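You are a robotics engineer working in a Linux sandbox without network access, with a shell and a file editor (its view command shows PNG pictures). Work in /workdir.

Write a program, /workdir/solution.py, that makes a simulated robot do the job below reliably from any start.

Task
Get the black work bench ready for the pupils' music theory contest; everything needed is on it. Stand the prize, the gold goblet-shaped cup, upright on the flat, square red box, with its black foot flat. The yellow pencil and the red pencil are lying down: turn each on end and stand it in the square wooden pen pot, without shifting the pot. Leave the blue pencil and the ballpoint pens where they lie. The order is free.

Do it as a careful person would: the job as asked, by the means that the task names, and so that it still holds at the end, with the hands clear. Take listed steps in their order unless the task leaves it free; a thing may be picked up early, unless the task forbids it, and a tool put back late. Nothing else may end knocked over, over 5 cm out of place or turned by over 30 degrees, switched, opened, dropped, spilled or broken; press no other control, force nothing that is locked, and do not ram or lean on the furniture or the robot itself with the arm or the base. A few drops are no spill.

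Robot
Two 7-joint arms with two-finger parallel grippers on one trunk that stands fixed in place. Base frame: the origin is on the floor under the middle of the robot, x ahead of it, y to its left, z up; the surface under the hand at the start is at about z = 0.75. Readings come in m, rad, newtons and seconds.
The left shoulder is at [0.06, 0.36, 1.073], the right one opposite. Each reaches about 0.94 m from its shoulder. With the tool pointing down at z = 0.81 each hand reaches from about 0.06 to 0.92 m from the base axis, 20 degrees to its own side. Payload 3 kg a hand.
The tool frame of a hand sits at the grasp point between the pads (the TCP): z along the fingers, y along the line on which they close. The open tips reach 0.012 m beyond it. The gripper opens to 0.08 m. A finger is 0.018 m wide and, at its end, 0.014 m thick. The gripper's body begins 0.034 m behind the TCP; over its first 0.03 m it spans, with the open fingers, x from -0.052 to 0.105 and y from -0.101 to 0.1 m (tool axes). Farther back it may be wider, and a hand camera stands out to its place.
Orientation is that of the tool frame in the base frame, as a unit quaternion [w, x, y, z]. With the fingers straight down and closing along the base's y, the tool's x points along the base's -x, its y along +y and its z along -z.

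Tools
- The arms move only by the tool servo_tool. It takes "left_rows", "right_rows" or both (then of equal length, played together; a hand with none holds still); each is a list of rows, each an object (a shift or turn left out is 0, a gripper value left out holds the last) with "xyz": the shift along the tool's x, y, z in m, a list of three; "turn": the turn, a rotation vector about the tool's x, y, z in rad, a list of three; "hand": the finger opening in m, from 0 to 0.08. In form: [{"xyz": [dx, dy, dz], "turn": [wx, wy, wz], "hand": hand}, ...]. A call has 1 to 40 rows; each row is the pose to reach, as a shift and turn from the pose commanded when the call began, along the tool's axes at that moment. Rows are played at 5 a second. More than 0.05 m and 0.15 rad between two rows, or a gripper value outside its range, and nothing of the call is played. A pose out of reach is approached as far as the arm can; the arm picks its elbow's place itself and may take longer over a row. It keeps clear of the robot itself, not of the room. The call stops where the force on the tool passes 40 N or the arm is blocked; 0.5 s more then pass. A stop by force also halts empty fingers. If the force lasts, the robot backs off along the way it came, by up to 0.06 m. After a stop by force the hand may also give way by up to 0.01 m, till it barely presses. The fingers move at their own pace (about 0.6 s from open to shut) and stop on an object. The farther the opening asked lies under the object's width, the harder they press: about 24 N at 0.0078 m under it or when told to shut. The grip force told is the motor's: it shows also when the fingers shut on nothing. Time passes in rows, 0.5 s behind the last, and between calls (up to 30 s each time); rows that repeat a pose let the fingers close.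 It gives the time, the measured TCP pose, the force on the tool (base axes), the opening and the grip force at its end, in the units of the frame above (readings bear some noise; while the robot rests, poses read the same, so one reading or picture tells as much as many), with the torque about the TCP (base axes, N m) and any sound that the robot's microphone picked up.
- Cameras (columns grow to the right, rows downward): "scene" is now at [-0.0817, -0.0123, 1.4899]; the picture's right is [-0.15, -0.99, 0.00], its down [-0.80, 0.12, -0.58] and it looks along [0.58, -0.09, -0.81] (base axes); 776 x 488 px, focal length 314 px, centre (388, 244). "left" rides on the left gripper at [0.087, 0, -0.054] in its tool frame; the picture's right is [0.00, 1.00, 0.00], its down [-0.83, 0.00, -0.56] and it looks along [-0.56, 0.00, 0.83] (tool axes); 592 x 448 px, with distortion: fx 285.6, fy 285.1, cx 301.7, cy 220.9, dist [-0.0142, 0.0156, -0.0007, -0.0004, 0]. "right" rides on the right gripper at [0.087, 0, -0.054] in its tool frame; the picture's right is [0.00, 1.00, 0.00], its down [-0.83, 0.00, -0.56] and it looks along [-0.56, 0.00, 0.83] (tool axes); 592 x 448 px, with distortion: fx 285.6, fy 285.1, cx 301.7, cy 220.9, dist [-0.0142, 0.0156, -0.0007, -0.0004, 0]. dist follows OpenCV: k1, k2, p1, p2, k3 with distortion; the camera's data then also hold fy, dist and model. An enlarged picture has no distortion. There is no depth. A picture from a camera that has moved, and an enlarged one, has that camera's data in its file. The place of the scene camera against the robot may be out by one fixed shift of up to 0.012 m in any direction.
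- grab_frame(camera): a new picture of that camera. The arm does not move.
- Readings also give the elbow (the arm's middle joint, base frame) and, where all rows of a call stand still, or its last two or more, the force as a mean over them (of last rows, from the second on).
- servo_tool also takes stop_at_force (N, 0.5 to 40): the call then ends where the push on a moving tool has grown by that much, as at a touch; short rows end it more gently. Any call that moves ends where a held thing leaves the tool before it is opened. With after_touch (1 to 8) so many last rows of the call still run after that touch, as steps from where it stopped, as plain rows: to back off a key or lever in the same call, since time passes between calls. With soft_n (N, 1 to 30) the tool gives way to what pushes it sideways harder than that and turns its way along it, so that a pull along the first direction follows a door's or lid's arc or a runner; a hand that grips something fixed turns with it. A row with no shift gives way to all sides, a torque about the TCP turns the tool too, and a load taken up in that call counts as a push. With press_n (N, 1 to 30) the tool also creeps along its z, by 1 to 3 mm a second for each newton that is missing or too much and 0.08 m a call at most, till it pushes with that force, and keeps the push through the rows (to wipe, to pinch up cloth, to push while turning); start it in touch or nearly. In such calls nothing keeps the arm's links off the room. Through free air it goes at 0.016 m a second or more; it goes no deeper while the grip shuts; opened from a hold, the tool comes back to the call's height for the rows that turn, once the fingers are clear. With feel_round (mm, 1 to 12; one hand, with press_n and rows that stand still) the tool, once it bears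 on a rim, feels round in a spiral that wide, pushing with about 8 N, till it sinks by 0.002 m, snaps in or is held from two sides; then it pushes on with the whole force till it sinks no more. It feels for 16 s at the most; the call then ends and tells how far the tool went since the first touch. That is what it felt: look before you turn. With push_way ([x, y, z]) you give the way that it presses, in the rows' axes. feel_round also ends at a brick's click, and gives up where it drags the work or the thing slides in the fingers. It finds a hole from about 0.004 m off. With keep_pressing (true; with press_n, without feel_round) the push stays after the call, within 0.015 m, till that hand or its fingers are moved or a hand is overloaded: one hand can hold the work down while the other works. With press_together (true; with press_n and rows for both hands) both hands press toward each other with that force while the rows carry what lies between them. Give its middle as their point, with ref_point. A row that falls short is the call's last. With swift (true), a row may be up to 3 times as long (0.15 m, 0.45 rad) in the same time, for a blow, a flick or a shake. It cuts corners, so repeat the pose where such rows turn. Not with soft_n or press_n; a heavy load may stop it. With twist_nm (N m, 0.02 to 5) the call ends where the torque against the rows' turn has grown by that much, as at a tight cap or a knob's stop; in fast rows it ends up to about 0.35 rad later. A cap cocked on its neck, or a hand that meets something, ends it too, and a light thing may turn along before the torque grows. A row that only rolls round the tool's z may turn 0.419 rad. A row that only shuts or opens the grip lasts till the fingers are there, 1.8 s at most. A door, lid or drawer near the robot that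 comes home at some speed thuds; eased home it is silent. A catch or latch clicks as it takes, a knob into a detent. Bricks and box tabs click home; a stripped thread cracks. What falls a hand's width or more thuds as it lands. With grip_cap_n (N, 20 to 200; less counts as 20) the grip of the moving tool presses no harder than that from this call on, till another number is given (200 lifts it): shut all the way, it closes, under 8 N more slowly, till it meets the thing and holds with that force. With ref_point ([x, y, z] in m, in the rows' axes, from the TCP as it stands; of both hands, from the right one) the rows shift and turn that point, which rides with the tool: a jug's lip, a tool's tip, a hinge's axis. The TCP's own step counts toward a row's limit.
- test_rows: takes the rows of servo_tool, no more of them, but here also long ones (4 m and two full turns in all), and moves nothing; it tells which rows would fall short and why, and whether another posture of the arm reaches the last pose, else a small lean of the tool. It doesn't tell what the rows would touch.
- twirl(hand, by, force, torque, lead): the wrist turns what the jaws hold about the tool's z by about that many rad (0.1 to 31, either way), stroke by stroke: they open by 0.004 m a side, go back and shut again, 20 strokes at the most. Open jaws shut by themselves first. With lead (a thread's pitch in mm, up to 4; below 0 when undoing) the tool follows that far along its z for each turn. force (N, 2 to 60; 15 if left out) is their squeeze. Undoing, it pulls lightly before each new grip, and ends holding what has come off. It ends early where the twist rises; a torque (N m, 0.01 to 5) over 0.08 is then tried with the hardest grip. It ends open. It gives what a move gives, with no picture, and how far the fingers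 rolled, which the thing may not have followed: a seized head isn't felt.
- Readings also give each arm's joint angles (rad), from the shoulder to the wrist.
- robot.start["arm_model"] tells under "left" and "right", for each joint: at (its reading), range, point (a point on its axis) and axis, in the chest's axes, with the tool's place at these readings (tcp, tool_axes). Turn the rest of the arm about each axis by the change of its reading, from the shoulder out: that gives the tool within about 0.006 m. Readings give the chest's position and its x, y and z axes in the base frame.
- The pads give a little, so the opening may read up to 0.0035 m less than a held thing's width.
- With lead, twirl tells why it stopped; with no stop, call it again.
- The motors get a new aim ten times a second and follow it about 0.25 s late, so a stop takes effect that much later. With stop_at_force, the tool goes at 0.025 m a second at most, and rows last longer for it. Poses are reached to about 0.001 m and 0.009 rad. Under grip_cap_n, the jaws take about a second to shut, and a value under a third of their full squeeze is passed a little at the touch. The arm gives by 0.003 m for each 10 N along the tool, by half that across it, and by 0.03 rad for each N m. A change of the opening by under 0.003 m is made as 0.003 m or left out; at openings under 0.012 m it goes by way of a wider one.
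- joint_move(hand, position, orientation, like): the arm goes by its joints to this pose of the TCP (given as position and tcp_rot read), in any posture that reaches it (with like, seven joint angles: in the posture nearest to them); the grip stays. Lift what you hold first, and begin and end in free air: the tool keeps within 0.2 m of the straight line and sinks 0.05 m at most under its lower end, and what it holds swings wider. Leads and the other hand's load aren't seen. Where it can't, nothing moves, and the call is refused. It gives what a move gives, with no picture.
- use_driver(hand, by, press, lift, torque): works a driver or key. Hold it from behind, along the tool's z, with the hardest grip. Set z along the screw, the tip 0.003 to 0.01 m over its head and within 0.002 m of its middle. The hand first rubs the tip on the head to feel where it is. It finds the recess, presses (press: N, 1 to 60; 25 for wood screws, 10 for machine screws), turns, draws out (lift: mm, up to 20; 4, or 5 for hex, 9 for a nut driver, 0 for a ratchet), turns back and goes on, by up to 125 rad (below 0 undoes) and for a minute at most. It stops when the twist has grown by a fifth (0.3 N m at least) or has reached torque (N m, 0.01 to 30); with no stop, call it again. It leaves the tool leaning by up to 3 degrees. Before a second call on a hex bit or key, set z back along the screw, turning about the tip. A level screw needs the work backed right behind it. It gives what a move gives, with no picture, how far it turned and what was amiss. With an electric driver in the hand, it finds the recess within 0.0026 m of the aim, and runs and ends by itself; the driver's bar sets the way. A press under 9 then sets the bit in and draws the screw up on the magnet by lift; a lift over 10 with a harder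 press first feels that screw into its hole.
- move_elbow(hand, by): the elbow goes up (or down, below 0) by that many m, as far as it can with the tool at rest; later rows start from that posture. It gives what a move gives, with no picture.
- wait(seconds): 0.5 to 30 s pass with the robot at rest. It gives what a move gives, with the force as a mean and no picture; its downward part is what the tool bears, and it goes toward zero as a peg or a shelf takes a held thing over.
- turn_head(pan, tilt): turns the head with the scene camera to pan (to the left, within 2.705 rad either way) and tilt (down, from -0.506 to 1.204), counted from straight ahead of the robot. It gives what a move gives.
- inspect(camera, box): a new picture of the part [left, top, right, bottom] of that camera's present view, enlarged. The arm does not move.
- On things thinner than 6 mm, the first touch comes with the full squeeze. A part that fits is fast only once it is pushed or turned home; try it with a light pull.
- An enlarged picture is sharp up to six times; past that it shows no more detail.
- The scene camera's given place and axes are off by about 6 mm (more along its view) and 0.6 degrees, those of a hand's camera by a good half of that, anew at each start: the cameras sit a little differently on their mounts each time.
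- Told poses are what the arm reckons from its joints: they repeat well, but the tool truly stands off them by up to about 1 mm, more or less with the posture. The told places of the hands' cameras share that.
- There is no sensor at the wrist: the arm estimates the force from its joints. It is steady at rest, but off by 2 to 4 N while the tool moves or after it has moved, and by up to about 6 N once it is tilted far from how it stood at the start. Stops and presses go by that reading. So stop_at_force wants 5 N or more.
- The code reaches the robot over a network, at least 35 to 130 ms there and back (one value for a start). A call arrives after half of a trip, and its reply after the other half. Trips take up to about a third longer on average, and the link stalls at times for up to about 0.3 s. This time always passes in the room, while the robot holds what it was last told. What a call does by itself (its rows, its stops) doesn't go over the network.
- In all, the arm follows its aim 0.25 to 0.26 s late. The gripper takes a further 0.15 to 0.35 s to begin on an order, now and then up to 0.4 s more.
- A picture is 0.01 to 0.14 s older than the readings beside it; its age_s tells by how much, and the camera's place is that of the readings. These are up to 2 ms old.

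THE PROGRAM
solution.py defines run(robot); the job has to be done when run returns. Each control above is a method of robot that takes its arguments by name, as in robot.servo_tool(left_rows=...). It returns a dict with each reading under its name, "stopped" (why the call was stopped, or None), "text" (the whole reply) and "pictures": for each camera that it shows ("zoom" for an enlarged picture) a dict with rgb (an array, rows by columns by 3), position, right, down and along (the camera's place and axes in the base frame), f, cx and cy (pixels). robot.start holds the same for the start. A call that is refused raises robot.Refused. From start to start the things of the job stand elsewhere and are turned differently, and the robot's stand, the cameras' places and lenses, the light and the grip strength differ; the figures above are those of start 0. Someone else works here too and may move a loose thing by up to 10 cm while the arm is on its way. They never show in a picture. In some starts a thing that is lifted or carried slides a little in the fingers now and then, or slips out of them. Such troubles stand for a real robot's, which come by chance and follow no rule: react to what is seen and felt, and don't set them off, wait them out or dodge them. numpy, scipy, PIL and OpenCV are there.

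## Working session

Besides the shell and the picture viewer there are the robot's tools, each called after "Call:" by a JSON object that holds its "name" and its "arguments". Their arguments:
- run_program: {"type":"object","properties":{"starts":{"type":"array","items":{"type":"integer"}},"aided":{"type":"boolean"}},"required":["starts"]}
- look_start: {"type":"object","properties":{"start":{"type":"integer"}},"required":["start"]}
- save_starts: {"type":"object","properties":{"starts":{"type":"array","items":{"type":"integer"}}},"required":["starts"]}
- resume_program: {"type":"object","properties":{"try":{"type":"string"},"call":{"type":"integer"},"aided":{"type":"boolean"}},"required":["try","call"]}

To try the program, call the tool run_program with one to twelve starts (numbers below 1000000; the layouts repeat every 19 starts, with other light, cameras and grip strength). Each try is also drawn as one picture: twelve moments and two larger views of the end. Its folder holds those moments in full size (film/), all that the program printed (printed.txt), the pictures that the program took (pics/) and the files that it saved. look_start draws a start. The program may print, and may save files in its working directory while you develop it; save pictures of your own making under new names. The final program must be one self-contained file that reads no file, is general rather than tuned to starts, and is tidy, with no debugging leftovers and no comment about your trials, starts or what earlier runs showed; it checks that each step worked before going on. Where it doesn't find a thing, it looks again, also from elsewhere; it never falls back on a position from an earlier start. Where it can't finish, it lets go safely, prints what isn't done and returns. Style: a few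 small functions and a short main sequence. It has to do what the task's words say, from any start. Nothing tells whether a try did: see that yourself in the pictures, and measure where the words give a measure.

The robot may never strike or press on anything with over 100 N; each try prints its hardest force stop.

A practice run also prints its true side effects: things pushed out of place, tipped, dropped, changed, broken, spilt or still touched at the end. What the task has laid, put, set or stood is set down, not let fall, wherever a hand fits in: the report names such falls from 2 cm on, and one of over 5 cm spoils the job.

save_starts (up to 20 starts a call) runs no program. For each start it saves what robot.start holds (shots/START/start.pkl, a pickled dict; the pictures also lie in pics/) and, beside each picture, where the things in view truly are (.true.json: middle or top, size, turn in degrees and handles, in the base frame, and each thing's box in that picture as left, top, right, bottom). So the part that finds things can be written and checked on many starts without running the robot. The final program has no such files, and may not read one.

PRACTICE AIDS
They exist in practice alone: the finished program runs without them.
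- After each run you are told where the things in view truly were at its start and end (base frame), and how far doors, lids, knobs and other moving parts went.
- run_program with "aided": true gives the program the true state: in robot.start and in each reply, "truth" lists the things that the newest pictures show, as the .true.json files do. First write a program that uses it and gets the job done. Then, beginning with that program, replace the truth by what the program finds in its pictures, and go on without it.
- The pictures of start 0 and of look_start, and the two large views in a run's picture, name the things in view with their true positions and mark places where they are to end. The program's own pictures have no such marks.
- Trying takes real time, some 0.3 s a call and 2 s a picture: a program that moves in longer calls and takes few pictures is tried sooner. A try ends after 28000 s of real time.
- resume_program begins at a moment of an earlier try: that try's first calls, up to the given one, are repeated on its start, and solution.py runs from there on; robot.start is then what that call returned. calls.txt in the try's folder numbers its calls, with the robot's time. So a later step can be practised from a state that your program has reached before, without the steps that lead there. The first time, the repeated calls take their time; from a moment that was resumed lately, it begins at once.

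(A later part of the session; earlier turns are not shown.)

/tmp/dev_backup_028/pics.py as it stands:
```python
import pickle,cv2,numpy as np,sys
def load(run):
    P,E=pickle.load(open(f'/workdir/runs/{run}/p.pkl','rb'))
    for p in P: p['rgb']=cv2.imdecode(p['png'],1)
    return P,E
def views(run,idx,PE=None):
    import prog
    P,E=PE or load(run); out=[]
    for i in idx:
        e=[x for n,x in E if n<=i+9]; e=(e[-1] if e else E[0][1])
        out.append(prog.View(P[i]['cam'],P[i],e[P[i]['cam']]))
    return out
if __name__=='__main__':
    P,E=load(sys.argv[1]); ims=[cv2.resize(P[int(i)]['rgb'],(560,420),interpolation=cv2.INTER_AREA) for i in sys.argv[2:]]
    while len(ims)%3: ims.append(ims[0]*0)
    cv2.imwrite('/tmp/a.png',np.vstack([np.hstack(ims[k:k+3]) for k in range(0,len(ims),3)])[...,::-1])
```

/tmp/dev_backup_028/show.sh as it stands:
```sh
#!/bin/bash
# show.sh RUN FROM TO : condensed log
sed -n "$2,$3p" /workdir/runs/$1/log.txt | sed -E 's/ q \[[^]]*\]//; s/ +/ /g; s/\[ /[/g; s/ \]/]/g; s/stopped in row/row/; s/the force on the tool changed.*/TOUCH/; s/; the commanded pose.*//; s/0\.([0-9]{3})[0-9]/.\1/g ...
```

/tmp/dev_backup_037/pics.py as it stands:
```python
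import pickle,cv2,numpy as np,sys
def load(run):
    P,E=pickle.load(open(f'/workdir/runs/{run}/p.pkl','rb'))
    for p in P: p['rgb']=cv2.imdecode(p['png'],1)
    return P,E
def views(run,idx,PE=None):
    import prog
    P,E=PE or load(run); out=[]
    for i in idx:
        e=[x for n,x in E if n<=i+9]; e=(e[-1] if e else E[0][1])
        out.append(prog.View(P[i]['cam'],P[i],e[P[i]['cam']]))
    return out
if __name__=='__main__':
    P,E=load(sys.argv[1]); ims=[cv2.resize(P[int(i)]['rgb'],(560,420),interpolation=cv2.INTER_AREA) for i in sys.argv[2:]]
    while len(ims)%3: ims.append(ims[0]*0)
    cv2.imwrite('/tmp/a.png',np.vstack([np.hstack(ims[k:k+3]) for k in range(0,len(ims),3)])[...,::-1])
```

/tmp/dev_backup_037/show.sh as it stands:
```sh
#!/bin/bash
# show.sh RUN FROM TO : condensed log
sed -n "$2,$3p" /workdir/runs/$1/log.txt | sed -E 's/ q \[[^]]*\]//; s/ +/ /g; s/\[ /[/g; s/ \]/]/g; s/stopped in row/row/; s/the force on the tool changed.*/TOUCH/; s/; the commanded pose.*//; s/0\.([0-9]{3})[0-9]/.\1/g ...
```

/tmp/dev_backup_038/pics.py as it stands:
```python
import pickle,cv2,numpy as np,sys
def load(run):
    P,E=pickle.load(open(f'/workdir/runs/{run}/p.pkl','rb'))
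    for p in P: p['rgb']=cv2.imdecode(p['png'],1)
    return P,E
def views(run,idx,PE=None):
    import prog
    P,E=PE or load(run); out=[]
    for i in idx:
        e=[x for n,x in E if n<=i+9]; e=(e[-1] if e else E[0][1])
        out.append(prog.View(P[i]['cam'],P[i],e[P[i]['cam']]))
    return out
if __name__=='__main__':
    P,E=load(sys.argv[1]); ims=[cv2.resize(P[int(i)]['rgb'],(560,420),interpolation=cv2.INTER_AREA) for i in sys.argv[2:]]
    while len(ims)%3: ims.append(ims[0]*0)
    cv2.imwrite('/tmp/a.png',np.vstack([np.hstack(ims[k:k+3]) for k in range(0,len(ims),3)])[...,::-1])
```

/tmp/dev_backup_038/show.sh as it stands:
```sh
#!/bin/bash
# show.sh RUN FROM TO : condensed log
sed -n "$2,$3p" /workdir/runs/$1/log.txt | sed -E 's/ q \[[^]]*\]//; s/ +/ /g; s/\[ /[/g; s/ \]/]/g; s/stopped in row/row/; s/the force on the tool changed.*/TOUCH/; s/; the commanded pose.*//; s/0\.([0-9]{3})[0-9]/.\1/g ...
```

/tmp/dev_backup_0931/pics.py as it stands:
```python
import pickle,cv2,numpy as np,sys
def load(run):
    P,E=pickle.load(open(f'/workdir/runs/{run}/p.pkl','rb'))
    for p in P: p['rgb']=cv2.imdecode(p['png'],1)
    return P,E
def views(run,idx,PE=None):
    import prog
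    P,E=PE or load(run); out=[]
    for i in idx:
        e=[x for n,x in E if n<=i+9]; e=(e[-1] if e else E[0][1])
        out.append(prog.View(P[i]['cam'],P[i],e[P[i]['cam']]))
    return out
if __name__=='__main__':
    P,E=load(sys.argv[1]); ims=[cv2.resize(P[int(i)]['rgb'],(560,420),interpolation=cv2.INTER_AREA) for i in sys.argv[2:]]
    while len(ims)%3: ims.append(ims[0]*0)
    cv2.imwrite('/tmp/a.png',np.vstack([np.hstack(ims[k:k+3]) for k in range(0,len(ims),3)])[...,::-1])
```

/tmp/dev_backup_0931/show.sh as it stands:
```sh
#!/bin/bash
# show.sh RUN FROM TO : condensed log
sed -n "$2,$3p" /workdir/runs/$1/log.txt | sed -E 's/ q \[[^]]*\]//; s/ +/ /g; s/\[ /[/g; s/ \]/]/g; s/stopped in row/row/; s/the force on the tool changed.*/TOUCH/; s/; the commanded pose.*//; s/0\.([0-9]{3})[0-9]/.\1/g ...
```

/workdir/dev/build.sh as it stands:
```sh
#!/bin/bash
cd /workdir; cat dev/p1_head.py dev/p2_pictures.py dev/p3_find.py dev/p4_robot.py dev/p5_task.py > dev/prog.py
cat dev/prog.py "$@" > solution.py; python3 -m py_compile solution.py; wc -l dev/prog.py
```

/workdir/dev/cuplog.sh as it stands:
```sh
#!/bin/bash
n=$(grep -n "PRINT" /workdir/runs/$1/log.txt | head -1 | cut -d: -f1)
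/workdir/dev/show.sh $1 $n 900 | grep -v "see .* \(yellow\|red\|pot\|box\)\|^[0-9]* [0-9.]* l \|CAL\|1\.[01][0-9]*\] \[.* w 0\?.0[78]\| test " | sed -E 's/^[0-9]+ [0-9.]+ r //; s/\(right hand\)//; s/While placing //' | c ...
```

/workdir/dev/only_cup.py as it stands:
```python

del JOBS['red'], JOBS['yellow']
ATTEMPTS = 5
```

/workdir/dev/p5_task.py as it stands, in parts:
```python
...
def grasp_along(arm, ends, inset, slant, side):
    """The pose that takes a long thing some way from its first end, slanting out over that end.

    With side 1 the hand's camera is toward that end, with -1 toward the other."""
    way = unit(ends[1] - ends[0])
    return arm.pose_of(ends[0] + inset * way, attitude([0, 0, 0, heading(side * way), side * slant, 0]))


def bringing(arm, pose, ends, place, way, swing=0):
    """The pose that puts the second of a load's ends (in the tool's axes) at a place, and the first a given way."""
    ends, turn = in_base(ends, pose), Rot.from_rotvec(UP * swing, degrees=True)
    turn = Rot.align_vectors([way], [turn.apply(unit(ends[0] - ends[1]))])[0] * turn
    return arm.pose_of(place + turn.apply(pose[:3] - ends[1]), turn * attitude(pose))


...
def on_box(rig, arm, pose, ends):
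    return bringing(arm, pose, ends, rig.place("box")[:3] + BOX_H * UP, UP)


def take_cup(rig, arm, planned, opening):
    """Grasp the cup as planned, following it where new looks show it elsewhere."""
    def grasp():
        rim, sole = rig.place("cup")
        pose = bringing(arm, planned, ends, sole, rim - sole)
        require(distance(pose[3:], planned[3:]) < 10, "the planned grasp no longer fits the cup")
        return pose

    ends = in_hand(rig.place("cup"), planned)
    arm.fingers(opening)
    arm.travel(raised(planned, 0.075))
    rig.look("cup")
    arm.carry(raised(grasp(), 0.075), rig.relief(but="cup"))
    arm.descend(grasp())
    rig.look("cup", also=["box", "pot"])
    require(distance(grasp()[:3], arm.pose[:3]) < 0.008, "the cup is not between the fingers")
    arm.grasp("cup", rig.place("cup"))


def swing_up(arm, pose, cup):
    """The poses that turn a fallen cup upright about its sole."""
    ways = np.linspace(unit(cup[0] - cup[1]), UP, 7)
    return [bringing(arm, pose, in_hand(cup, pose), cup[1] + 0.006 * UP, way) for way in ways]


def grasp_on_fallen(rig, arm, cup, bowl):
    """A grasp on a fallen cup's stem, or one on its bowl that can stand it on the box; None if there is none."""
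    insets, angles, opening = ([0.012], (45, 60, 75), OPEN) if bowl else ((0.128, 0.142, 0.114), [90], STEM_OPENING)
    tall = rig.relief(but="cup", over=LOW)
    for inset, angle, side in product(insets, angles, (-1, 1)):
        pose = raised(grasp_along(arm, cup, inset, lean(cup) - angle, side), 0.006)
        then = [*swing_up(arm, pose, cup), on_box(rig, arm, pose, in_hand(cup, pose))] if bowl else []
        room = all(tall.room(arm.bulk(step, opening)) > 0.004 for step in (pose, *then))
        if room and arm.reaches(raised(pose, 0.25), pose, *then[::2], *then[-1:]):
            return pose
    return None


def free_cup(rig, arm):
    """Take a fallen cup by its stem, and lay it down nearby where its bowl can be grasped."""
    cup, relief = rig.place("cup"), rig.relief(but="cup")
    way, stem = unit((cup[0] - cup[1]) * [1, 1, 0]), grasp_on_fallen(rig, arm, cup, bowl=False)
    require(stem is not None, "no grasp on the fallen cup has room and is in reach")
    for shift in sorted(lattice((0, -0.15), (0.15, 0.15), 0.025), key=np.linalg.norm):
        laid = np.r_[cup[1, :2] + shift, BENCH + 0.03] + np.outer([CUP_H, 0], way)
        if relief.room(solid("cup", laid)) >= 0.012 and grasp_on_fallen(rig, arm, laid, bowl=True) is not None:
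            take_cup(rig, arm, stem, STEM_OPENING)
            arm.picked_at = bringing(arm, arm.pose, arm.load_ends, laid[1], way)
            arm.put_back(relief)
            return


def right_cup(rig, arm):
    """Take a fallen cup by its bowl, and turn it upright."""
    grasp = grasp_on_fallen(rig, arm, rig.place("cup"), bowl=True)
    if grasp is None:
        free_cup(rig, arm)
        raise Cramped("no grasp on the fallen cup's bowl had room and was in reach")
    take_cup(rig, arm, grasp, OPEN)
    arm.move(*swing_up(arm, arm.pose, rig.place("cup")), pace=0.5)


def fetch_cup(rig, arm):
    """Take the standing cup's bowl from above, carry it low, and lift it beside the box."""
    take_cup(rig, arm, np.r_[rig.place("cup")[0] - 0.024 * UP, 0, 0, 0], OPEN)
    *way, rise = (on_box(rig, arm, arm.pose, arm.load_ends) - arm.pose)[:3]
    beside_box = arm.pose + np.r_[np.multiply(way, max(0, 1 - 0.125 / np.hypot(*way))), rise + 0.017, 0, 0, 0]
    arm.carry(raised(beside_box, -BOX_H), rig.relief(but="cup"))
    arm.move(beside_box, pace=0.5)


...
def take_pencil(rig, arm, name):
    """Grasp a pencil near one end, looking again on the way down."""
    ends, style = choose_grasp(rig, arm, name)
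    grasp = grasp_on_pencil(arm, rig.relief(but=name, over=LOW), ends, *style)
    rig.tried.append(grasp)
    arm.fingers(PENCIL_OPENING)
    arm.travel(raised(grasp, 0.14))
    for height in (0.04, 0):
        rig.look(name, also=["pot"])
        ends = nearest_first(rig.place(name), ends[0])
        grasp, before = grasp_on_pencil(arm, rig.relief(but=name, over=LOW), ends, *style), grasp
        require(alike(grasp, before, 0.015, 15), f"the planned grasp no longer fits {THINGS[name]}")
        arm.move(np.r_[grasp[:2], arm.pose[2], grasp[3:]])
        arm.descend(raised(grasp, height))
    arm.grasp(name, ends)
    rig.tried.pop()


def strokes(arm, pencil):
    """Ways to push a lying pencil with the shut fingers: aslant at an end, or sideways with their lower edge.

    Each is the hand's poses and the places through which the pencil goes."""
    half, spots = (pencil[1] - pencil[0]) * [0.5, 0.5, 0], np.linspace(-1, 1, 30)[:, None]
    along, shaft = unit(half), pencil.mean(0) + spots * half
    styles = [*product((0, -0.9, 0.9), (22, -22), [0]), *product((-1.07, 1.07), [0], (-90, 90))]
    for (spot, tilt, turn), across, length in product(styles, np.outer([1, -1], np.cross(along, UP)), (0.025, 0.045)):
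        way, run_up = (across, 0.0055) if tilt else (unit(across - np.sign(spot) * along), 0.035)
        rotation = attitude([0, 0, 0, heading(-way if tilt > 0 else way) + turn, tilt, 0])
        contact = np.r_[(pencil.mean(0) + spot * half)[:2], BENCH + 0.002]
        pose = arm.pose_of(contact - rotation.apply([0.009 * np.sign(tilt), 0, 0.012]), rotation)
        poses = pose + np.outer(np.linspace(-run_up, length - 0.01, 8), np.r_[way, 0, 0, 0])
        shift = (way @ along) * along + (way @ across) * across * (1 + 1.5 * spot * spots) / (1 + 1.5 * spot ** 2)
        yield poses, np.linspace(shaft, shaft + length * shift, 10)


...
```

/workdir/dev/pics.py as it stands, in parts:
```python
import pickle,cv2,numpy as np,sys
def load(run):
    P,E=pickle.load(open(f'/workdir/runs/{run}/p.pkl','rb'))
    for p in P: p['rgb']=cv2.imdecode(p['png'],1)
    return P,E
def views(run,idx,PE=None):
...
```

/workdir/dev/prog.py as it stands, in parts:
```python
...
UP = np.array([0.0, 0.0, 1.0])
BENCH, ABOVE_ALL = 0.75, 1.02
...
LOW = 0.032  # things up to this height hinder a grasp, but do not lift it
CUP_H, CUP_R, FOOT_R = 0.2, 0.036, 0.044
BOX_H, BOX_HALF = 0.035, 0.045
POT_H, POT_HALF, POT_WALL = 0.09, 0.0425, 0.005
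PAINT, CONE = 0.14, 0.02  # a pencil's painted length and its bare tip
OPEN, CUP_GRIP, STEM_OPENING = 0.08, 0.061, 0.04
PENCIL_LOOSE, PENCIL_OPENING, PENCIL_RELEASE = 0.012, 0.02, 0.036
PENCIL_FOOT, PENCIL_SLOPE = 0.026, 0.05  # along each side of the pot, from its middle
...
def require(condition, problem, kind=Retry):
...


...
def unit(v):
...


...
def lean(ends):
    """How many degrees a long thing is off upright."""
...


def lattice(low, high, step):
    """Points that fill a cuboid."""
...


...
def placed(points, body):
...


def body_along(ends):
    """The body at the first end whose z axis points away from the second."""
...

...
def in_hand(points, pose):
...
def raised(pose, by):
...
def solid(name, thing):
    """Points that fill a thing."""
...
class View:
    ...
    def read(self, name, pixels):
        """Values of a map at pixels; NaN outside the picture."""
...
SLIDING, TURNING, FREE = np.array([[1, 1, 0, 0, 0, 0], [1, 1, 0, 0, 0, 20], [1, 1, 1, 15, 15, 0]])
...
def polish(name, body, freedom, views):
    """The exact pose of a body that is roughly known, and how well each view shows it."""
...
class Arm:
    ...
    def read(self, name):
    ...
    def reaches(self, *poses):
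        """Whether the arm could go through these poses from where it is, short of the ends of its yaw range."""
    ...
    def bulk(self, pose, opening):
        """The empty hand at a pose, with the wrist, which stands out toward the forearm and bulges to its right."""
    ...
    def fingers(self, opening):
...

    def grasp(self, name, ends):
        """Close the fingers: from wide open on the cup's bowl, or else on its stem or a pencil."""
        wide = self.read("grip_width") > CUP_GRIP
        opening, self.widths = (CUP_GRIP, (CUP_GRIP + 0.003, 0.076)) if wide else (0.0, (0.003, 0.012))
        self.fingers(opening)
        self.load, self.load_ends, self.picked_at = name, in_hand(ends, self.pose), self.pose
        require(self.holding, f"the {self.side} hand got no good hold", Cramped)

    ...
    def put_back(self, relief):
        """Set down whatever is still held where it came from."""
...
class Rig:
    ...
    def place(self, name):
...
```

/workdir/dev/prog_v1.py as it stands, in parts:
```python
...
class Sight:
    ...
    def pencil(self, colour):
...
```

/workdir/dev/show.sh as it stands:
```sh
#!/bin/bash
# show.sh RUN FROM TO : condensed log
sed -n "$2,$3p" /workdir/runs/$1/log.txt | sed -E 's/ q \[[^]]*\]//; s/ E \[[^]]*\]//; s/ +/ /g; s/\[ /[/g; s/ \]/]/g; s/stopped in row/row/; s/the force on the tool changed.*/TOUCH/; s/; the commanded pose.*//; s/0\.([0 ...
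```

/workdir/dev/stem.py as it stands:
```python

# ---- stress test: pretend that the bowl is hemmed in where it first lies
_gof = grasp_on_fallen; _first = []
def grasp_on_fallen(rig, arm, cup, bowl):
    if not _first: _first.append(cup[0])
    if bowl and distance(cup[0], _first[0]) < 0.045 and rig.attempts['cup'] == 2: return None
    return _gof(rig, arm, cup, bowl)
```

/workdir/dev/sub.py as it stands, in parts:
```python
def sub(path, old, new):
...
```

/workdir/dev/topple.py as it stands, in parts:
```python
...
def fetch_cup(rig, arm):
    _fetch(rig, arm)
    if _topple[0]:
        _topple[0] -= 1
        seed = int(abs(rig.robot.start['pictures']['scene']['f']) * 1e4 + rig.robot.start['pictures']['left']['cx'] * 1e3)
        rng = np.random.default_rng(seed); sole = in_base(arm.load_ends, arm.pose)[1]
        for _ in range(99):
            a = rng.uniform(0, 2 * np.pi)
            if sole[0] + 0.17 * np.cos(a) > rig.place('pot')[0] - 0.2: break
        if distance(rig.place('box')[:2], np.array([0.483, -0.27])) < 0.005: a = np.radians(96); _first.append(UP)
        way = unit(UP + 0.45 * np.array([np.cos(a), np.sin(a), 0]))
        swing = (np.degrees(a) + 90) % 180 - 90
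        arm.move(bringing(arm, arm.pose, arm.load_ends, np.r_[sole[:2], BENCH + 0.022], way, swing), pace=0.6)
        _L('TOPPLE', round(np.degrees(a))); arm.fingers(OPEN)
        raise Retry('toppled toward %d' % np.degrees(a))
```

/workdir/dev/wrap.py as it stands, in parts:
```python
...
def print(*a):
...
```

View /tmp/a.png

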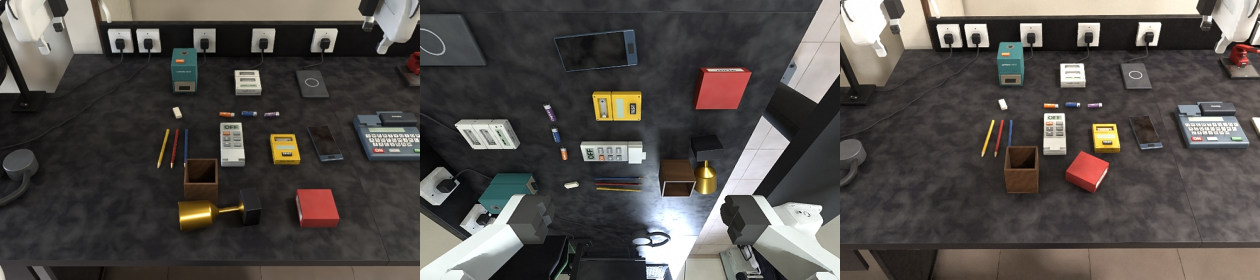

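```bash
cd /workdir/dev && python3 - <<'E'
from sub import sub
sub('p1_head','OPEN, CUP_GRIP, STEM_OPENING = 0.08, 0.061, 0.04\nPENCIL_LOOSE, PENCIL_OPENING, PENCIL_RELEASE = 0.012, 0.02, 0.036','OPEN, PENCIL_LOOSE, PENCIL_OPENING, PENCIL_RELEASE = 0.08, 0.012, 0.02, 0.036')
sub('p1_head','CUP_H, CUP_R, FOOT_R = 0.2, 0.036, 0.044','CUP_H, CUP_R, FOOT_W, FOOT_R = 0.2, 0.036, 0.062, 0.044')
sub('p1_head',"PAINT, CONE = 0.14, 0.02  # a pencil's painted length and its bare tip","PENCIL_W, PAINT, CONE = 0.007, 0.14, 0.02  # a pencil's width, its painted length and its bare tip")
sub('p4_robot','''    def grasp(self, name, ends):
        """Close the fingers: from wide open on the cup's bowl, or else on its stem or a pencil."""
        wide = self.read("grip_width") > CUP_GRIP
        opening, self.widths = (CUP_GRIP, (CUP_GRIP + 0.003, 0.076)) if wide else (0.0, (0.003, 0.012))
        self.fingers(opening)
''','''    def grasp(self, name, ends, width):
        opening = max(0.0, width - 0.011)
        self.fingers(opening)
        self.widths = opening + 0.003, width + 0.004
''')
sub('p5_task','arm.grasp(name, ends)','arm.grasp(name, ends, PENCIL_W)')
sub('p5_task','def take_cup(rig, arm, planned, opening):','def take_cup(rig, arm, planned, width=2 * CUP_R):')
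sub('p5_task','''    arm.fingers(opening)
''','''    arm.fingers(OPEN)
''')
sub('p5_task','arm.grasp("cup", rig.place("cup"))','arm.grasp("cup", rig.place("cup"), width)')
s=open('p5_task.py').read()
a=s.index('def grasp_on_fallen'); b=s.index('def right_cup')
s=s[:a]+'''def grasp_on_fallen(rig, arm, cup, bowl):
    """A grasp on a fallen cup's foot, or one on its bowl that can stand it on the box; None if there is none."""
    inset, angles = (0.012, (45, 60, 75)) if bowl else (CUP_H - 0.017, [90])
    tall = rig.relief(but="cup", over=LOW)
    for angle, side in product(angles, (-1, 1)):
        pose = raised(grasp_along(arm, cup, inset, lean(cup) - angle, side), 0.006)
        then = [*swing_up(arm, pose, cup), on_box(rig, arm, pose, in_hand(cup, pose))] if bowl else []
        room = min(tall.room(arm.bulk(step, OPEN)) for step in (pose, *then))
        if room >= 0.004 and arm.reaches(raised(pose, 0.25), pose, *then):
            return pose
    return None


def free_cup(rig, arm):
    """Take a fallen cup by its foot, and lay it down nearby where its bowl can be grasped."""
    cup, relief = rig.place("cup"), rig.relief(but="cup")
    way, grasp = unit((cup[0] - cup[1]) * [1, 1, 0]), grasp_on_fallen(rig, arm, cup, bowl=False)
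    require(grasp is not None, "no grasp on the fallen cup has room and is in reach")
    for shift in sorted(lattice((0, -0.2), (0.2, 0.2), 0.02), key=np.linalg.norm):
        laid = np.r_[cup[1, :2] + shift, BENCH + FOOT_W / 2] + np.outer([CUP_H, 0], way)
        if relief.room(solid("cup", laid)) >= 0.008 and grasp_on_fallen(rig, arm, laid, bowl=True) is not None:
            take_cup(rig, arm, grasp, FOOT_W)
            arm.picked_at = bringing(arm, arm.pose, arm.load_ends, laid[1], way)
            arm.put_back(relief)
            return


'''+s[b:]
s=s.replace('take_cup(rig, arm, grasp, OPEN)','take_cup(rig, arm, grasp)').replace('0, 0, 0], OPEN)','0, 0, 0])')
open('p5_task.py','w').write(s)
E
sed -i 's/ATTEMPTS = 5/ATTEMPTS = 4/' only_cup.py; ./build.sh dev/wrap.py dev/only_cup.py dev/topple.py dev/stem.py
```

```text
1013 dev/prog.py
```

Call:
{"name": "run_program", "arguments": {"starts": [8,9], "aided": true}}

```text
start 8: the program ran to its end; ended at 244 s after 147 calls; force stops 0; side effects: none; picture: runs/055_start8/film.png
truly, at the start (base frame, m): cup trophy middle [0.487, -0.071, 0.85], turned -84.0 degrees; medal box middle [0.483, -0.27, 0.767], turned 0.0 degrees; pencil middle [0.71, 0.152, 0.754], turned -6.0 degrees; pencil middle [0.71, 0.117, 0.754], turned -2.0 degrees; battery tester test key middle [0.663, -0.22, 0.774], slid to -0.0 (shut 0.0, open 0.003); battery tester middle [0.698, -0.22, 0.761], turned -90.0 degrees; mobile phone home key middle [0.666, -0.357, 0.759], slid to -0.0 (shut 0.0, open 0.001); air conditioner remote battery cover middle [0.654, -0.06, 0.78], turned to 0.0 degrees (shut 0.0, open 115.0); battery tester bay spring middle [0.73, -0.195, 0.768], slid to -0.0 (shut 0.0, open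 0.003); air conditioner remote timer key middle [0.702, -0.076, 0.774], slid to -0.0 (shut 0.0, open 0.003); pen pot middle [0.54, 0.03, 0.795], turned 0.0 degrees; mobile phone middle [0.73, -0.35, 0.754], turned -84.0 degrees; air conditioner remote swing key middle [0.726, -0.076, 0.774], slid to -0.0 (shut 0.0, open 0.003); air conditioner remote cooler key middle [0.702, -0.044, 0.774], slid to -0.0 (shut 0.0, open 0.003); air conditioner remote middle [0.72, -0.06, 0.761], turned -90.0 degrees; air conditioner remote mode key middle [0.75, -0.076, 0.774], slid to -0.0 (shut 0.0, open 0.003)
truly, at the end (base frame, m): cup trophy middle [0.482, -0.272, 0.885], turned -168.0 degrees; medal box middle [0.483, -0.27, 0.767], turned 0.0 degrees; pencil middle [0.71, 0.152, 0.754], turned -6.0 degrees; pencil middle [0.71, 0.117, 0.754], turned -2.0 degrees; mobile phone home key middle [0.666, -0.357, 0.759], slid to -0.0 (shut 0.0, open 0.001); label printer power key middle [0.674, -0.494, 0.776], slid to -0.0 (shut 0.0, open 0.003); mobile phone middle [0.73, -0.35, 0.754], turned -84.0 degrees; battery tester test key middle [0.663, -0.22, 0.774], slid to -0.0 (shut 0.0, open 0.003); battery tester middle [0.698, -0.22, 0.761], turned -90.0 degrees; label printer clear key middle [0.674, -0.54, 0.776], slid to -0.0 (shut 0.0, open 0.003); label printer battery cover middle [0.801, -0.505, 0.782], turned to 0.0 degrees (shut 0.0, open 115.0); battery tester bay spring middle [0.73, -0.195, 0.768], slid to -0.0 (shut 0.0, open 0.003); label printer middle [0.762, -0.56, 0.771], turned -90.0 degrees; label printer print key middle [0.674, -0.615, 0.776], slid to -0.0 (shut 0.0, open 0.003); headphones middle [0.572, 0.595, 0.77], turned 100.0 degrees
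truly, parts that move: battery tester test key slides from 0 (shut) to 3 (open) mm: -0 at the start, -0 to -0 on the way, -0 at the end; mobile phone home key slides from 0 (shut) to 1 (open) mm: -0 at the start, -0 to -0 on the way, -0 at the end; air conditioner remote battery cover turns from 0 (shut) to 115 (open) degrees: 0 at the start, 0 to 0 on the way, 0 at the end; battery tester bay spring slides from 0 (shut) to 3 (open) mm: -0 at the start, -0 to -0 on the way, -0 at the end; air conditioner remote timer key slides from 0 (shut) to 3 (open) mm: -0 at the start, -0 to -0 on the way, -0 at the end; air conditioner remote swing key slides from 0 (shut) to 3 (open) mm: -0 at the start, -0 to -0 on the way, -0 at the end; air conditioner remote cooler key slides from 0 (shut) to 3 (open) mm: -0 at the start, -0 to -0 on the way, -0 at the end; air conditioner remote mode key slides from 0 (shut) to 3 (open) mm: -0 at the start, -0 to -0 on the way, -0 at the end
72s While placing the cup: toppled toward 96
152s While placing the cup: no grasp on the fallen cup's bowl had room and was in reach
243s All in place.

start 9: the program ran to its end; ended at 307 s after 176 calls; force stops 1, the hardest at 40 N; side effects: none; picture: runs/055_start9/film.png
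truly, at the start (base frame, m): cup trophy middle [0.447, 0.113, 0.85], turned 156.0 degrees; medal box middle [0.5, -0.151, 0.767], turned -124.0 degrees; pencil middle [0.76, 0.252, 0.754], turned -6.0 degrees; pencil middle [0.76, 0.217, 0.754], turned -2.0 degrees; pen pot middle [0.59, 0.13, 0.795], turned 0.0 degrees; battery tester test key middle [0.713, -0.12, 0.774], slid to -0.0 (shut 0.0, open 0.003); air conditioner remote battery cover middle [0.704, 0.04, 0.78], turned to 0.0 degrees (shut 0.0, open 115.0); battery tester middle [0.748, -0.12, 0.761], turned -90.0 degrees; air conditioner remote timer key middle [0.752, 0.024, 0.774], slid to -0.0 (shut 0.0, open 0.003); air conditioner remote swing key middle [0.776, 0.024, 0.774], slid to -0.0 (shut 0.0, open 0.003); pencil middle [0.76, 0.182, 0.754], turned 2.0 degrees; air conditioner remote cooler key middle [0.752, 0.056, 0.774], slid to -0.0 (shut 0.0, open 0.003); mobile phone home key middle [0.716, -0.257, 0.759], slid to -0.0 (shut 0.0, open 0.001); air conditioner remote warmer key middle [0.776, 0.056, 0.774], slid to -0.0 (shut 0.0, open 0.003); air conditioner remote mode key middle [0.8, 0.024, 0.774], slid to -0.0 (shut 0.0, open 0.003); air conditioner remote middle [0.77, 0.04, 0.761], turned -90.0 degrees
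truly, at the end (base frame, m): cup trophy middle [0.494, -0.15, 0.885], turned 143.0 degrees; medal box middle [0.5, -0.153, 0.767], turned -125.0 degrees; pencil middle [0.76, 0.252, 0.754], turned -6.0 degrees; pencil middle [0.76, 0.217, 0.754], turned -2.0 degrees; label printer power key middle [0.724, -0.394, 0.776], slid to -0.0 (shut 0.0, open 0.003); label printer letter z key middle [0.749, -0.392, 0.776], slid to -0.0 (shut 0.0, open 0.003); label printer letter x key middle [0.749, -0.409, 0.776], slid to -0.0 (shut 0.0, open 0.003); label printer clear key middle [0.724, -0.44, 0.776], slid to -0.0 (shut 0.0, open 0.003); label printer letter a key middle [0.767, -0.387, 0.776], slid to -0.0 (shut 0.0, open 0.003); label printer letter c key middle [0.749, -0.426, 0.776], slid to -0.0 (shut 0.0, open 0.003); label printer letter s key middle [0.767, -0.404, 0.776], slid to -0.0 (shut 0.0, open 0.003); label printer letter v key middle [0.749, -0.443, 0.776], slid to -0.0 (shut 0.0, open 0.003); label printer letter d key middle [0.767, -0.421, 0.776], slid to -0.0 (shut 0.0, open 0.003); label printer letter q key middle [0.785, -0.382, 0.776], slid to -0.0 (shut 0.0, open 0.003); label printer letter w key middle [0.785, -0.399, 0.776], slid to -0.0 (shut 0.0, open 0.003); label printer letter f key middle [0.767, -0.438, 0.776], slid to -0.0 (shut 0.0, open 0.003)
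truly, parts that move: battery tester test key slides from 0 (shut) to 3 (open) mm: -0 at the start, -0 to -0 on the way, -0 at the end; air conditioner remote battery cover turns from 0 (shut) to 115 (open) degrees: 0 at the start, 0 to 0 on the way, 0 at the end; air conditioner remote timer key slides from 0 (shut) to 3 (open) mm: -0 at the start, -0 to -0 on the way, -0 at the end; air conditioner remote swing key slides from 0 (shut) to 3 (open) mm: -0 at the start, -0 to -0 on the way, -0 at the end; air conditioner remote cooler key slides from 0 (shut) to 3 (open) mm: -0 at the start, -0 to -0 on the way, -0 at the end; mobile phone home key slides from 0 (shut) to 1 (open) mm: -0 at the start, -0 to -0 on the way, -0 at the end; air conditioner remote warmer key slides from 0 (shut) to 3 (open) mm: -0 at the start, -0 to -0 on the way, -0 at the end; air conditioner remote mode key slides from 0 (shut) to 3 (open) mm: -0 at the start, -0 to -0 on the way, -0 at the end
72s While placing the cup: toppled toward 349
108s While placing the cup: no grasp on the fallen cup has room and is in reach
179s While placing the cup: the cup is not in view
268s While placing the cup: the right hand fell short
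306s All in place.
```

```bash
cd /workdir && dev/cuplog.sh 055_start8 | head -32; grep -c " test " runs/055_start[89]/log.txt
```

```text
PRINT the cup: toppled toward 96
 see 23 cup [.456 -0.018 .783] lean 89 hd 101 44/42/18/54/41/30/19/40/66 ERR [-1. 1. -0.] -169/89 3.1s
20 [.473 -.098 .863] [100.7 0.8 -0.2] F [0.0, 0.8, 0.0] w .079 0.0 
 see 26 cup [0.456 -.015 .786] lean 92 hd 101 ERR [-2. 4. 2.] -169/89 0.3s
3 [.473 -.098 0.869] [100.7 0.8 -0.2] F [1.2, 0.2, -1.5] w .079 0.1 
3 [.472 -0.097 .870] [101.1 -1.4 0.3] F [-1.0, 0.7, -1.3] w .079 0.1 
18 [.471 -.096 .794] [101.1 -1.9 0.1] F [-0.4, 1.5, -0.6] w .079 0.0 7 
 see 29 cup [.456 -.018 .785] lean 88 hd 100 ERR [-2. 1. 2.] -169/89 0.2s
2 [.471 -.096 0.795] [101.1 -1.9 0.1] F [-0.6, 0.8, 0.4] w .065 37.4 
10 [0.47 -.096 .933] [101.1 -2.4 0.1] F [0.8, 1.7, -5.2] w .065 37.7 
14 [.473 .104 .937] [102.2 -2.9 -0.1] F [0.1, 0.5, -4.3] w .065 38.7 
39 [.474 .104 0.795] [102.2 -2.3 -0.1] F [-0.5, -0.2, -2.4] w .065 38.0 7 row 38 : TOUCH
4 [.473 0.105 0.795] [102. -2.5 0.] F [0.2, 0.7, -2.8] w .065 38.0 7 row 4 : TOUCH
2 [.473 .105 0.795] [102.5 -3.6 -0.3] F [0.1, -0.2, -1.1] w .080 0.0 
PRINT the cup: no grasp on the fallen cup's bowl had room and was in reach
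 see 38 cup [.456 .183 .783] lean 89 hd 102 ERR [-1. 1. -0.] -168/89 1.1s
31 [.437 0.269 0.866] [102.2 -14.2 0.2] F [0.8, 0.5, -1.3] w .080 0.0 
 see 41 cup [.457 .183 .782] lean 90 hd 102 ERR [-0. 1. -2.] -168/89 0.3s
3 [.438 .269 .866] [102.6 -14.8 -0.2] F [0.7, 0.4, -2.3] w .080 0.1 
18 [0.439 .269 .789] [102.1 -15.2 -0.] F [2.0, 0.4, 1.0] w .080 0.0 7 
 see 44 cup [0.458 0.183 .782] lean 90 hd 102 ERR [-0. 1. -2.] -168/89 0.4s
2 [.438 .269 .789] [102.1 -15.1 -0.1] F [1.5, 0.1, 1.4] w .070 36.8 
29 [.481 .078 .975] [102.2 74.7 0.4] F [-2.5, -4.1, -4.4] w .070 37.0 
 see 47 cup [0.475 .105 .891] lean 13 hd -75 86/56/51 ERR [-0. 2. 3.] -168/13 0.3s
23 [0.484 -.277 .990] [102. 62. -0.3] F [-2.5, -2.6, -3.9] w .070 36.8 
 see 50 cup [.482 -.269 .902] lean 0 hd 152 93/58/63 ERR [-0. 3. 2.] -168/0 0.3s
3 [.484 -.276 .989] [102.1 62.1 0.2] F [-2.7, -2.6, -3.5] w .070 36.4 
21 [.484 -.276 .975] [102.1 62.1 0.2] F [-1.6, -3.4, -3.7] w .070 36.3 7 row 11 : TOUCH
11 [0.484 -.277 .975] [102. 62.2 0.1] F [-1.5, -3.2, -4.0] w .070 36.8 7 row 3 : TOUCH
2 [0.484 -.277 .975] [102.1 62. 0.2] F [-1.7, -3.1, -0.5] w .080 0.1 
 see 53 cup [.481 -.271 0.885] lean 0 hd 0 ERR [-1. 0. 0.] -168/0 0.1s
PRINT All in place.
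runs/055_start8/log.txt:11
runs/055_start9/log.txt:5
```

```bash
cd /workdir && dev/cuplog.sh 055_start9 | head -48; grep " test " runs/055_start9/log.txt | cut -c1-150; cd dev; python3 - <<'E'
from pics import *
ims=[]
for run,idx in (('055_start9',(23,32,38,47,53,56)),):
    P,E=load(run); ims+=[cv2.resize(P[i]['rgb'],(420,280),interpolation=cv2.INTER_AREA) for i in idx]
cv2.imwrite('/tmp/a.png',np.vstack([np.hstack(ims[k:k+3]) for k in range(0,6,3)])[...,::-1])
E
```

```text
PRINT the cup: toppled toward 349
 see 23 cup [.578 -.110 .782] lean 86 hd -36 55/40/21/44/59/81/72/74/52 ERR [1. -0. -1.] 144/89 2.8s
PRINT the cup: no grasp on the fallen cup has room and is in reach
 see 32 cup [.578 -.110 .783] lean 87 hd -36 ERR [1. -1. -1.] 144/89 0.7s
19 [.649 -.162 .868] [144.2 41.8 -0.1] F [-0.6, -0.3, -1.0] w .080 0.2 
 see 35 cup [.576 -.107 .777] lean 85 hd -37 ERR [-1. 2. -6.] 144/89 0.3s
3 [.646 -.160 .868] [143.3 40.6 0.2] F [1.7, 1.1, -1.7] w .080 0.0 
18 [.646 -.159 .790] [143.3 40.2 -0.1] F [0.5, 0.4, -0.3] w .080 0.0 7 
 see 38 cup [.577 -.107 .788] lean 92 hd -37 ERR [1. 2. 4.] 144/89 0.3s
2 [.646 -.159 0.791] [143.2 40.3 -0.2] F [-0.3, -0.1, -0.1] w .070 24.9 
29 [.493 -.043 .983] [142.8 -51.8 0.5] F [-2.2, 0.2, -1.5] w .070 25.4 
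 see 41 cup NONE 0/10/80
PRINT the cup: the cup is not in view
24 [.628 -.145 .921] [142.8 27. -0.7] F [0.0, 1.5, -0.4] w .064 9.2 row 22 : the force on the tool passed its limit at 40 N (the r
36 [.628 -.145 .920] [142.8 26.9 -0.6] F [0.4, -0.6, -2.8] w .064 16.3 7 row 2 : TOUCH
2 [.628 -.145 .921] [142.8 26.9 -0.6] F [0.8, -0.3, 0.5] w .080 0.0 
 see 50 cup [.690 -.189 .789] lean 86 hd -39 52/4/53/53/63/88/84/67/55 ERR [3. 2. 2.] 143/87 2.9s
27 [.758 -.245 .876] [-39. -26.4 -0.2] F [-0.6, 0.3, -0.3] w .080 0.0 
 see 53 cup [.688 -0.191 .786] lean 86 hd -37 ERR [0. 0. -2.] 143/87 0.3s
3 [.759 -.243 .876] [-37.1 -25.6 0.2] F [0.7, -1.1, 1.1] w .080 0.0 
18 [.758 -.244 .799] [-37.1 -25.2 -0.3] F [-0.1, 0.7, -1.2] w .080 0.1 7 
 see 56 cup [0.689 -.191 .790] lean 90 hd -37 ERR [1. -0. 3.] 143/87 0.4s
2 [.758 -.244 .799] [-37.1 -25.2 -0.3] F [0.1, 1.1, -1.5] w .070 26.6 
29 [.602 -.126 .984] [-37.4 64.2 -0.1] F [-3.6, -2.0, -5.5] w .070 26.6 
 see 59 cup [.624 -.142 .898] lean 11 hd 143 0/47/91 ERR [2. -1. 2.] 143/12 0.4s
9 [.490 -.145 .991] [-37.6 53.8 -0.1] F [-4.0, -0.3, -5.3] w .070 26.5 
 see 62 cup [.500 -.151 .902] lean 1 hd 142 0/40/91 ERR [3. -2. 1.] 143/1 0.2s
3 [.489 -.145 .991] [-37.6 52.8 -0.1] F [-2.7, 1.3, -3.0] w .070 26.0 
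21 [.489 -.146 .975] [-37.6 52.8 -0.1] F [-3.1, -1.3, -3.6] w .070 25.9 7 row 11 : TOUCH
10 [.489 -.146 .975] [-37.6 52.8 -0.1] F [-3.1, 0.7, -3.2] w .070 26.6 7 row 3 : TOUCH
2 [.489 -.146 .975] [-37.6 52.8 -0.1] F [-3.2, 0.6, 0.3] w .080 0.1 
7 [.465 -0.128 0.999] [-37. 52.9 -0.4] F [-2.4, -1.1, -2.0] w .080 0.0 ['right hand out of reach, approached as far as the arm can
PRINT the cup: the right hand fell short
 see 71 cup [.493 -.149 0.885] lean 0 hd 0 ERR [-0. 0. 0.] 143/0 0.2s
PRINT All in place.
cpu 52.148214507 calls 176 pics 72
84 test 0 right hand would fall short: row 34, 35, 36, 37, 38, 39 (row 34: joint 1, 7 at its end (1 is at the shoulder); short by 0.009 m and 0.052 ra
85 test 0 ok
127 test 0 right hand would fall short: row 3, 4, 5, 6, 7, 8, 9, 10, 11, 12, 13 (row 3: joint 1 at its end (1 is at the shoulder); short by 0.018 m an
128 test 0 right hand would fall short: row 4, 5, 6, 7, 8, 9, 10, 11, 12, 13 (row 4: joint 1 at its end (1 is at the shoulder); short by 0.022 m and 0
129 test 0 ok
```

View /tmp/a.png

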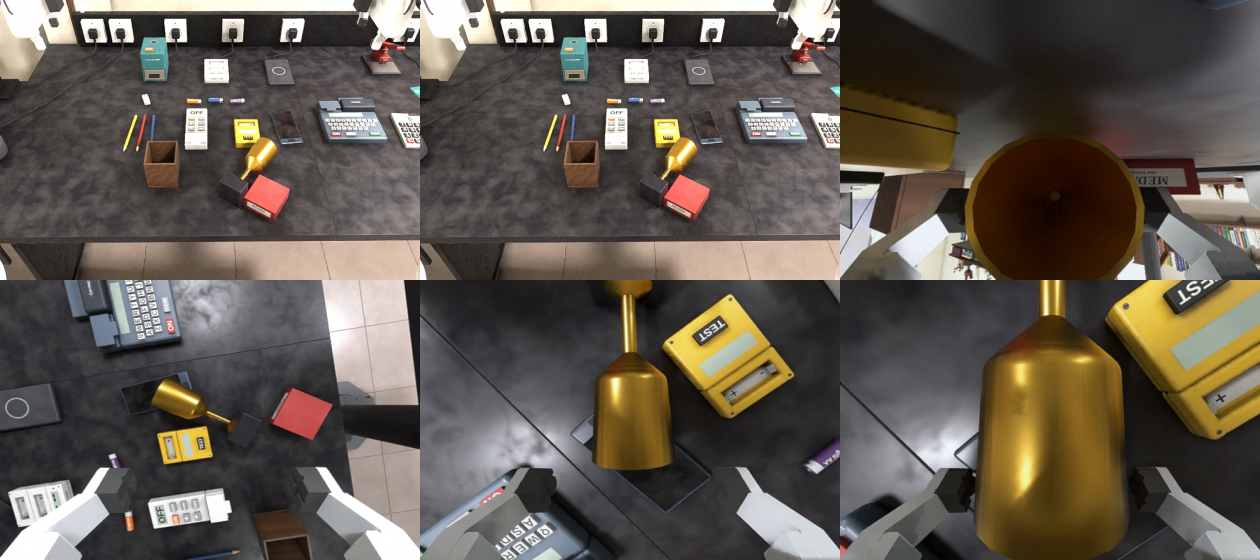

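```bash
cd /workdir/dev && grep "see \(23\|32\) \(box\|pot\|red\|yellow\)" ../runs/055_start9/log.txt | cut -c1-130; python3 - <<'E'
from pics import *
from prog import *
np.set_printoptions(precision=3,suppress=True)
PE=load('055_start9')
V=views('055_start9',[39,40,41],PE)
last=np.array([[0.497,-0.046,0.992],[0.497,-0.046,0.792]])
b,f=polish('cup',body_along(last),FREE,V); e=placed(np.outer([0,-CUP_H],UP),b); print(e.mean(0),lean(e),f,[ (t['centre'],t['tilt']) for t in PE[0][41]['truth'] if 'cup' in t['name']])
E
```

```text
     see 23 pot [0.59   0.1301 0.795 ] yaw 0.3 85/62/66/53/85/48/47/54/89  0.2s
     see 23 box [ 0.4996 -0.1509  0.767 ] yaw -33.9 42/23/22/41/72/65/64/68/69 ERR [-0.  0.  0.] -124/0 0.2s
     see 23 yellow [0.7726 0.2504 0.7541] lean 90 hd -6 105/145/130/148/149/0/164/118/139 ERR [13. -2.  0.] -6/30 1.9s
     see 23 red [0.7709 0.2163 0.7543] lean 90 hd -2 136/166/163/173/170/0/173/154/165 ERR [11. -1.  0.] -2/30 1.5s
     see 32 pot [0.59   0.1301 0.795 ] yaw 0.3 86/60/65/52/85/47/47/52/90  0.2s
     see 32 box [ 0.4993 -0.1517  0.767 ] yaw -33.7 42/24/21/42/72/66/64/66/69 ERR [-1. -1.  0.] -124/0 0.2s
     see 32 yellow [0.7724 0.2508 0.754 ] lean 90 hd -6 103/143/142/149/150/0/163/120/145 ERR [12. -1. -0.] -6/30 1.9s
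     see 32 red [0.7709 0.2165 0.7546] lean 90 hd -2 137/166/166/172/167/0/172/158/168 ERR [11. -1.  1.] -2/30 1.5s
[ 0.492 -0.033  0.899] 10.904948041589183 [0.    0.087 0.547] [([0.51, -0.058, 0.899], 10)]
```

```bash
cd /workdir; ls; ls dev; cat dev/build.sh; wc -l dev/p*.py
```

```text
__pycache__
dev
lay.py
pics
runs
shots
solution.py
start0
aided1.py
bench.py
build.sh
col.py
cuplog.sh
data.py
draw.py
drop.py
drop2.py
exp1.py
exp2.py
exp3.py
exp4.py
exp5.py
exp6.py
exp7.py
exp8.py
final_d.py
head.py
leanx.py
only_cup.py
only_survey.py
p1_head.py
p2_pictures.py
p3_find.py
p4_robot.py
p5_task.py
pics.py
prog.py
prog_v1.py
show.sh
stem.py
story.py
sub.py
t1.py
t2.py
t3.py
t4.py
t5.py
tip.py
topple.py
vision.py
vision_old.py
wrap.py
#!/bin/bash
cd /workdir; cat dev/p1_head.py dev/p2_pictures.py dev/p3_find.py dev/p4_robot.py dev/p5_task.py > dev/prog.py
cat dev/prog.py "$@" > solution.py; python3 -m py_compile solution.py; wc -l dev/prog.py
   169 dev/p1_head.py
   110 dev/p2_pictures.py
   180 dev/p3_find.py
   256 dev/p4_robot.py
   298 dev/p5_task.py
    16 dev/pics.py
  1013 dev/prog.py
   698 dev/prog_v1.py
  2740 total
```

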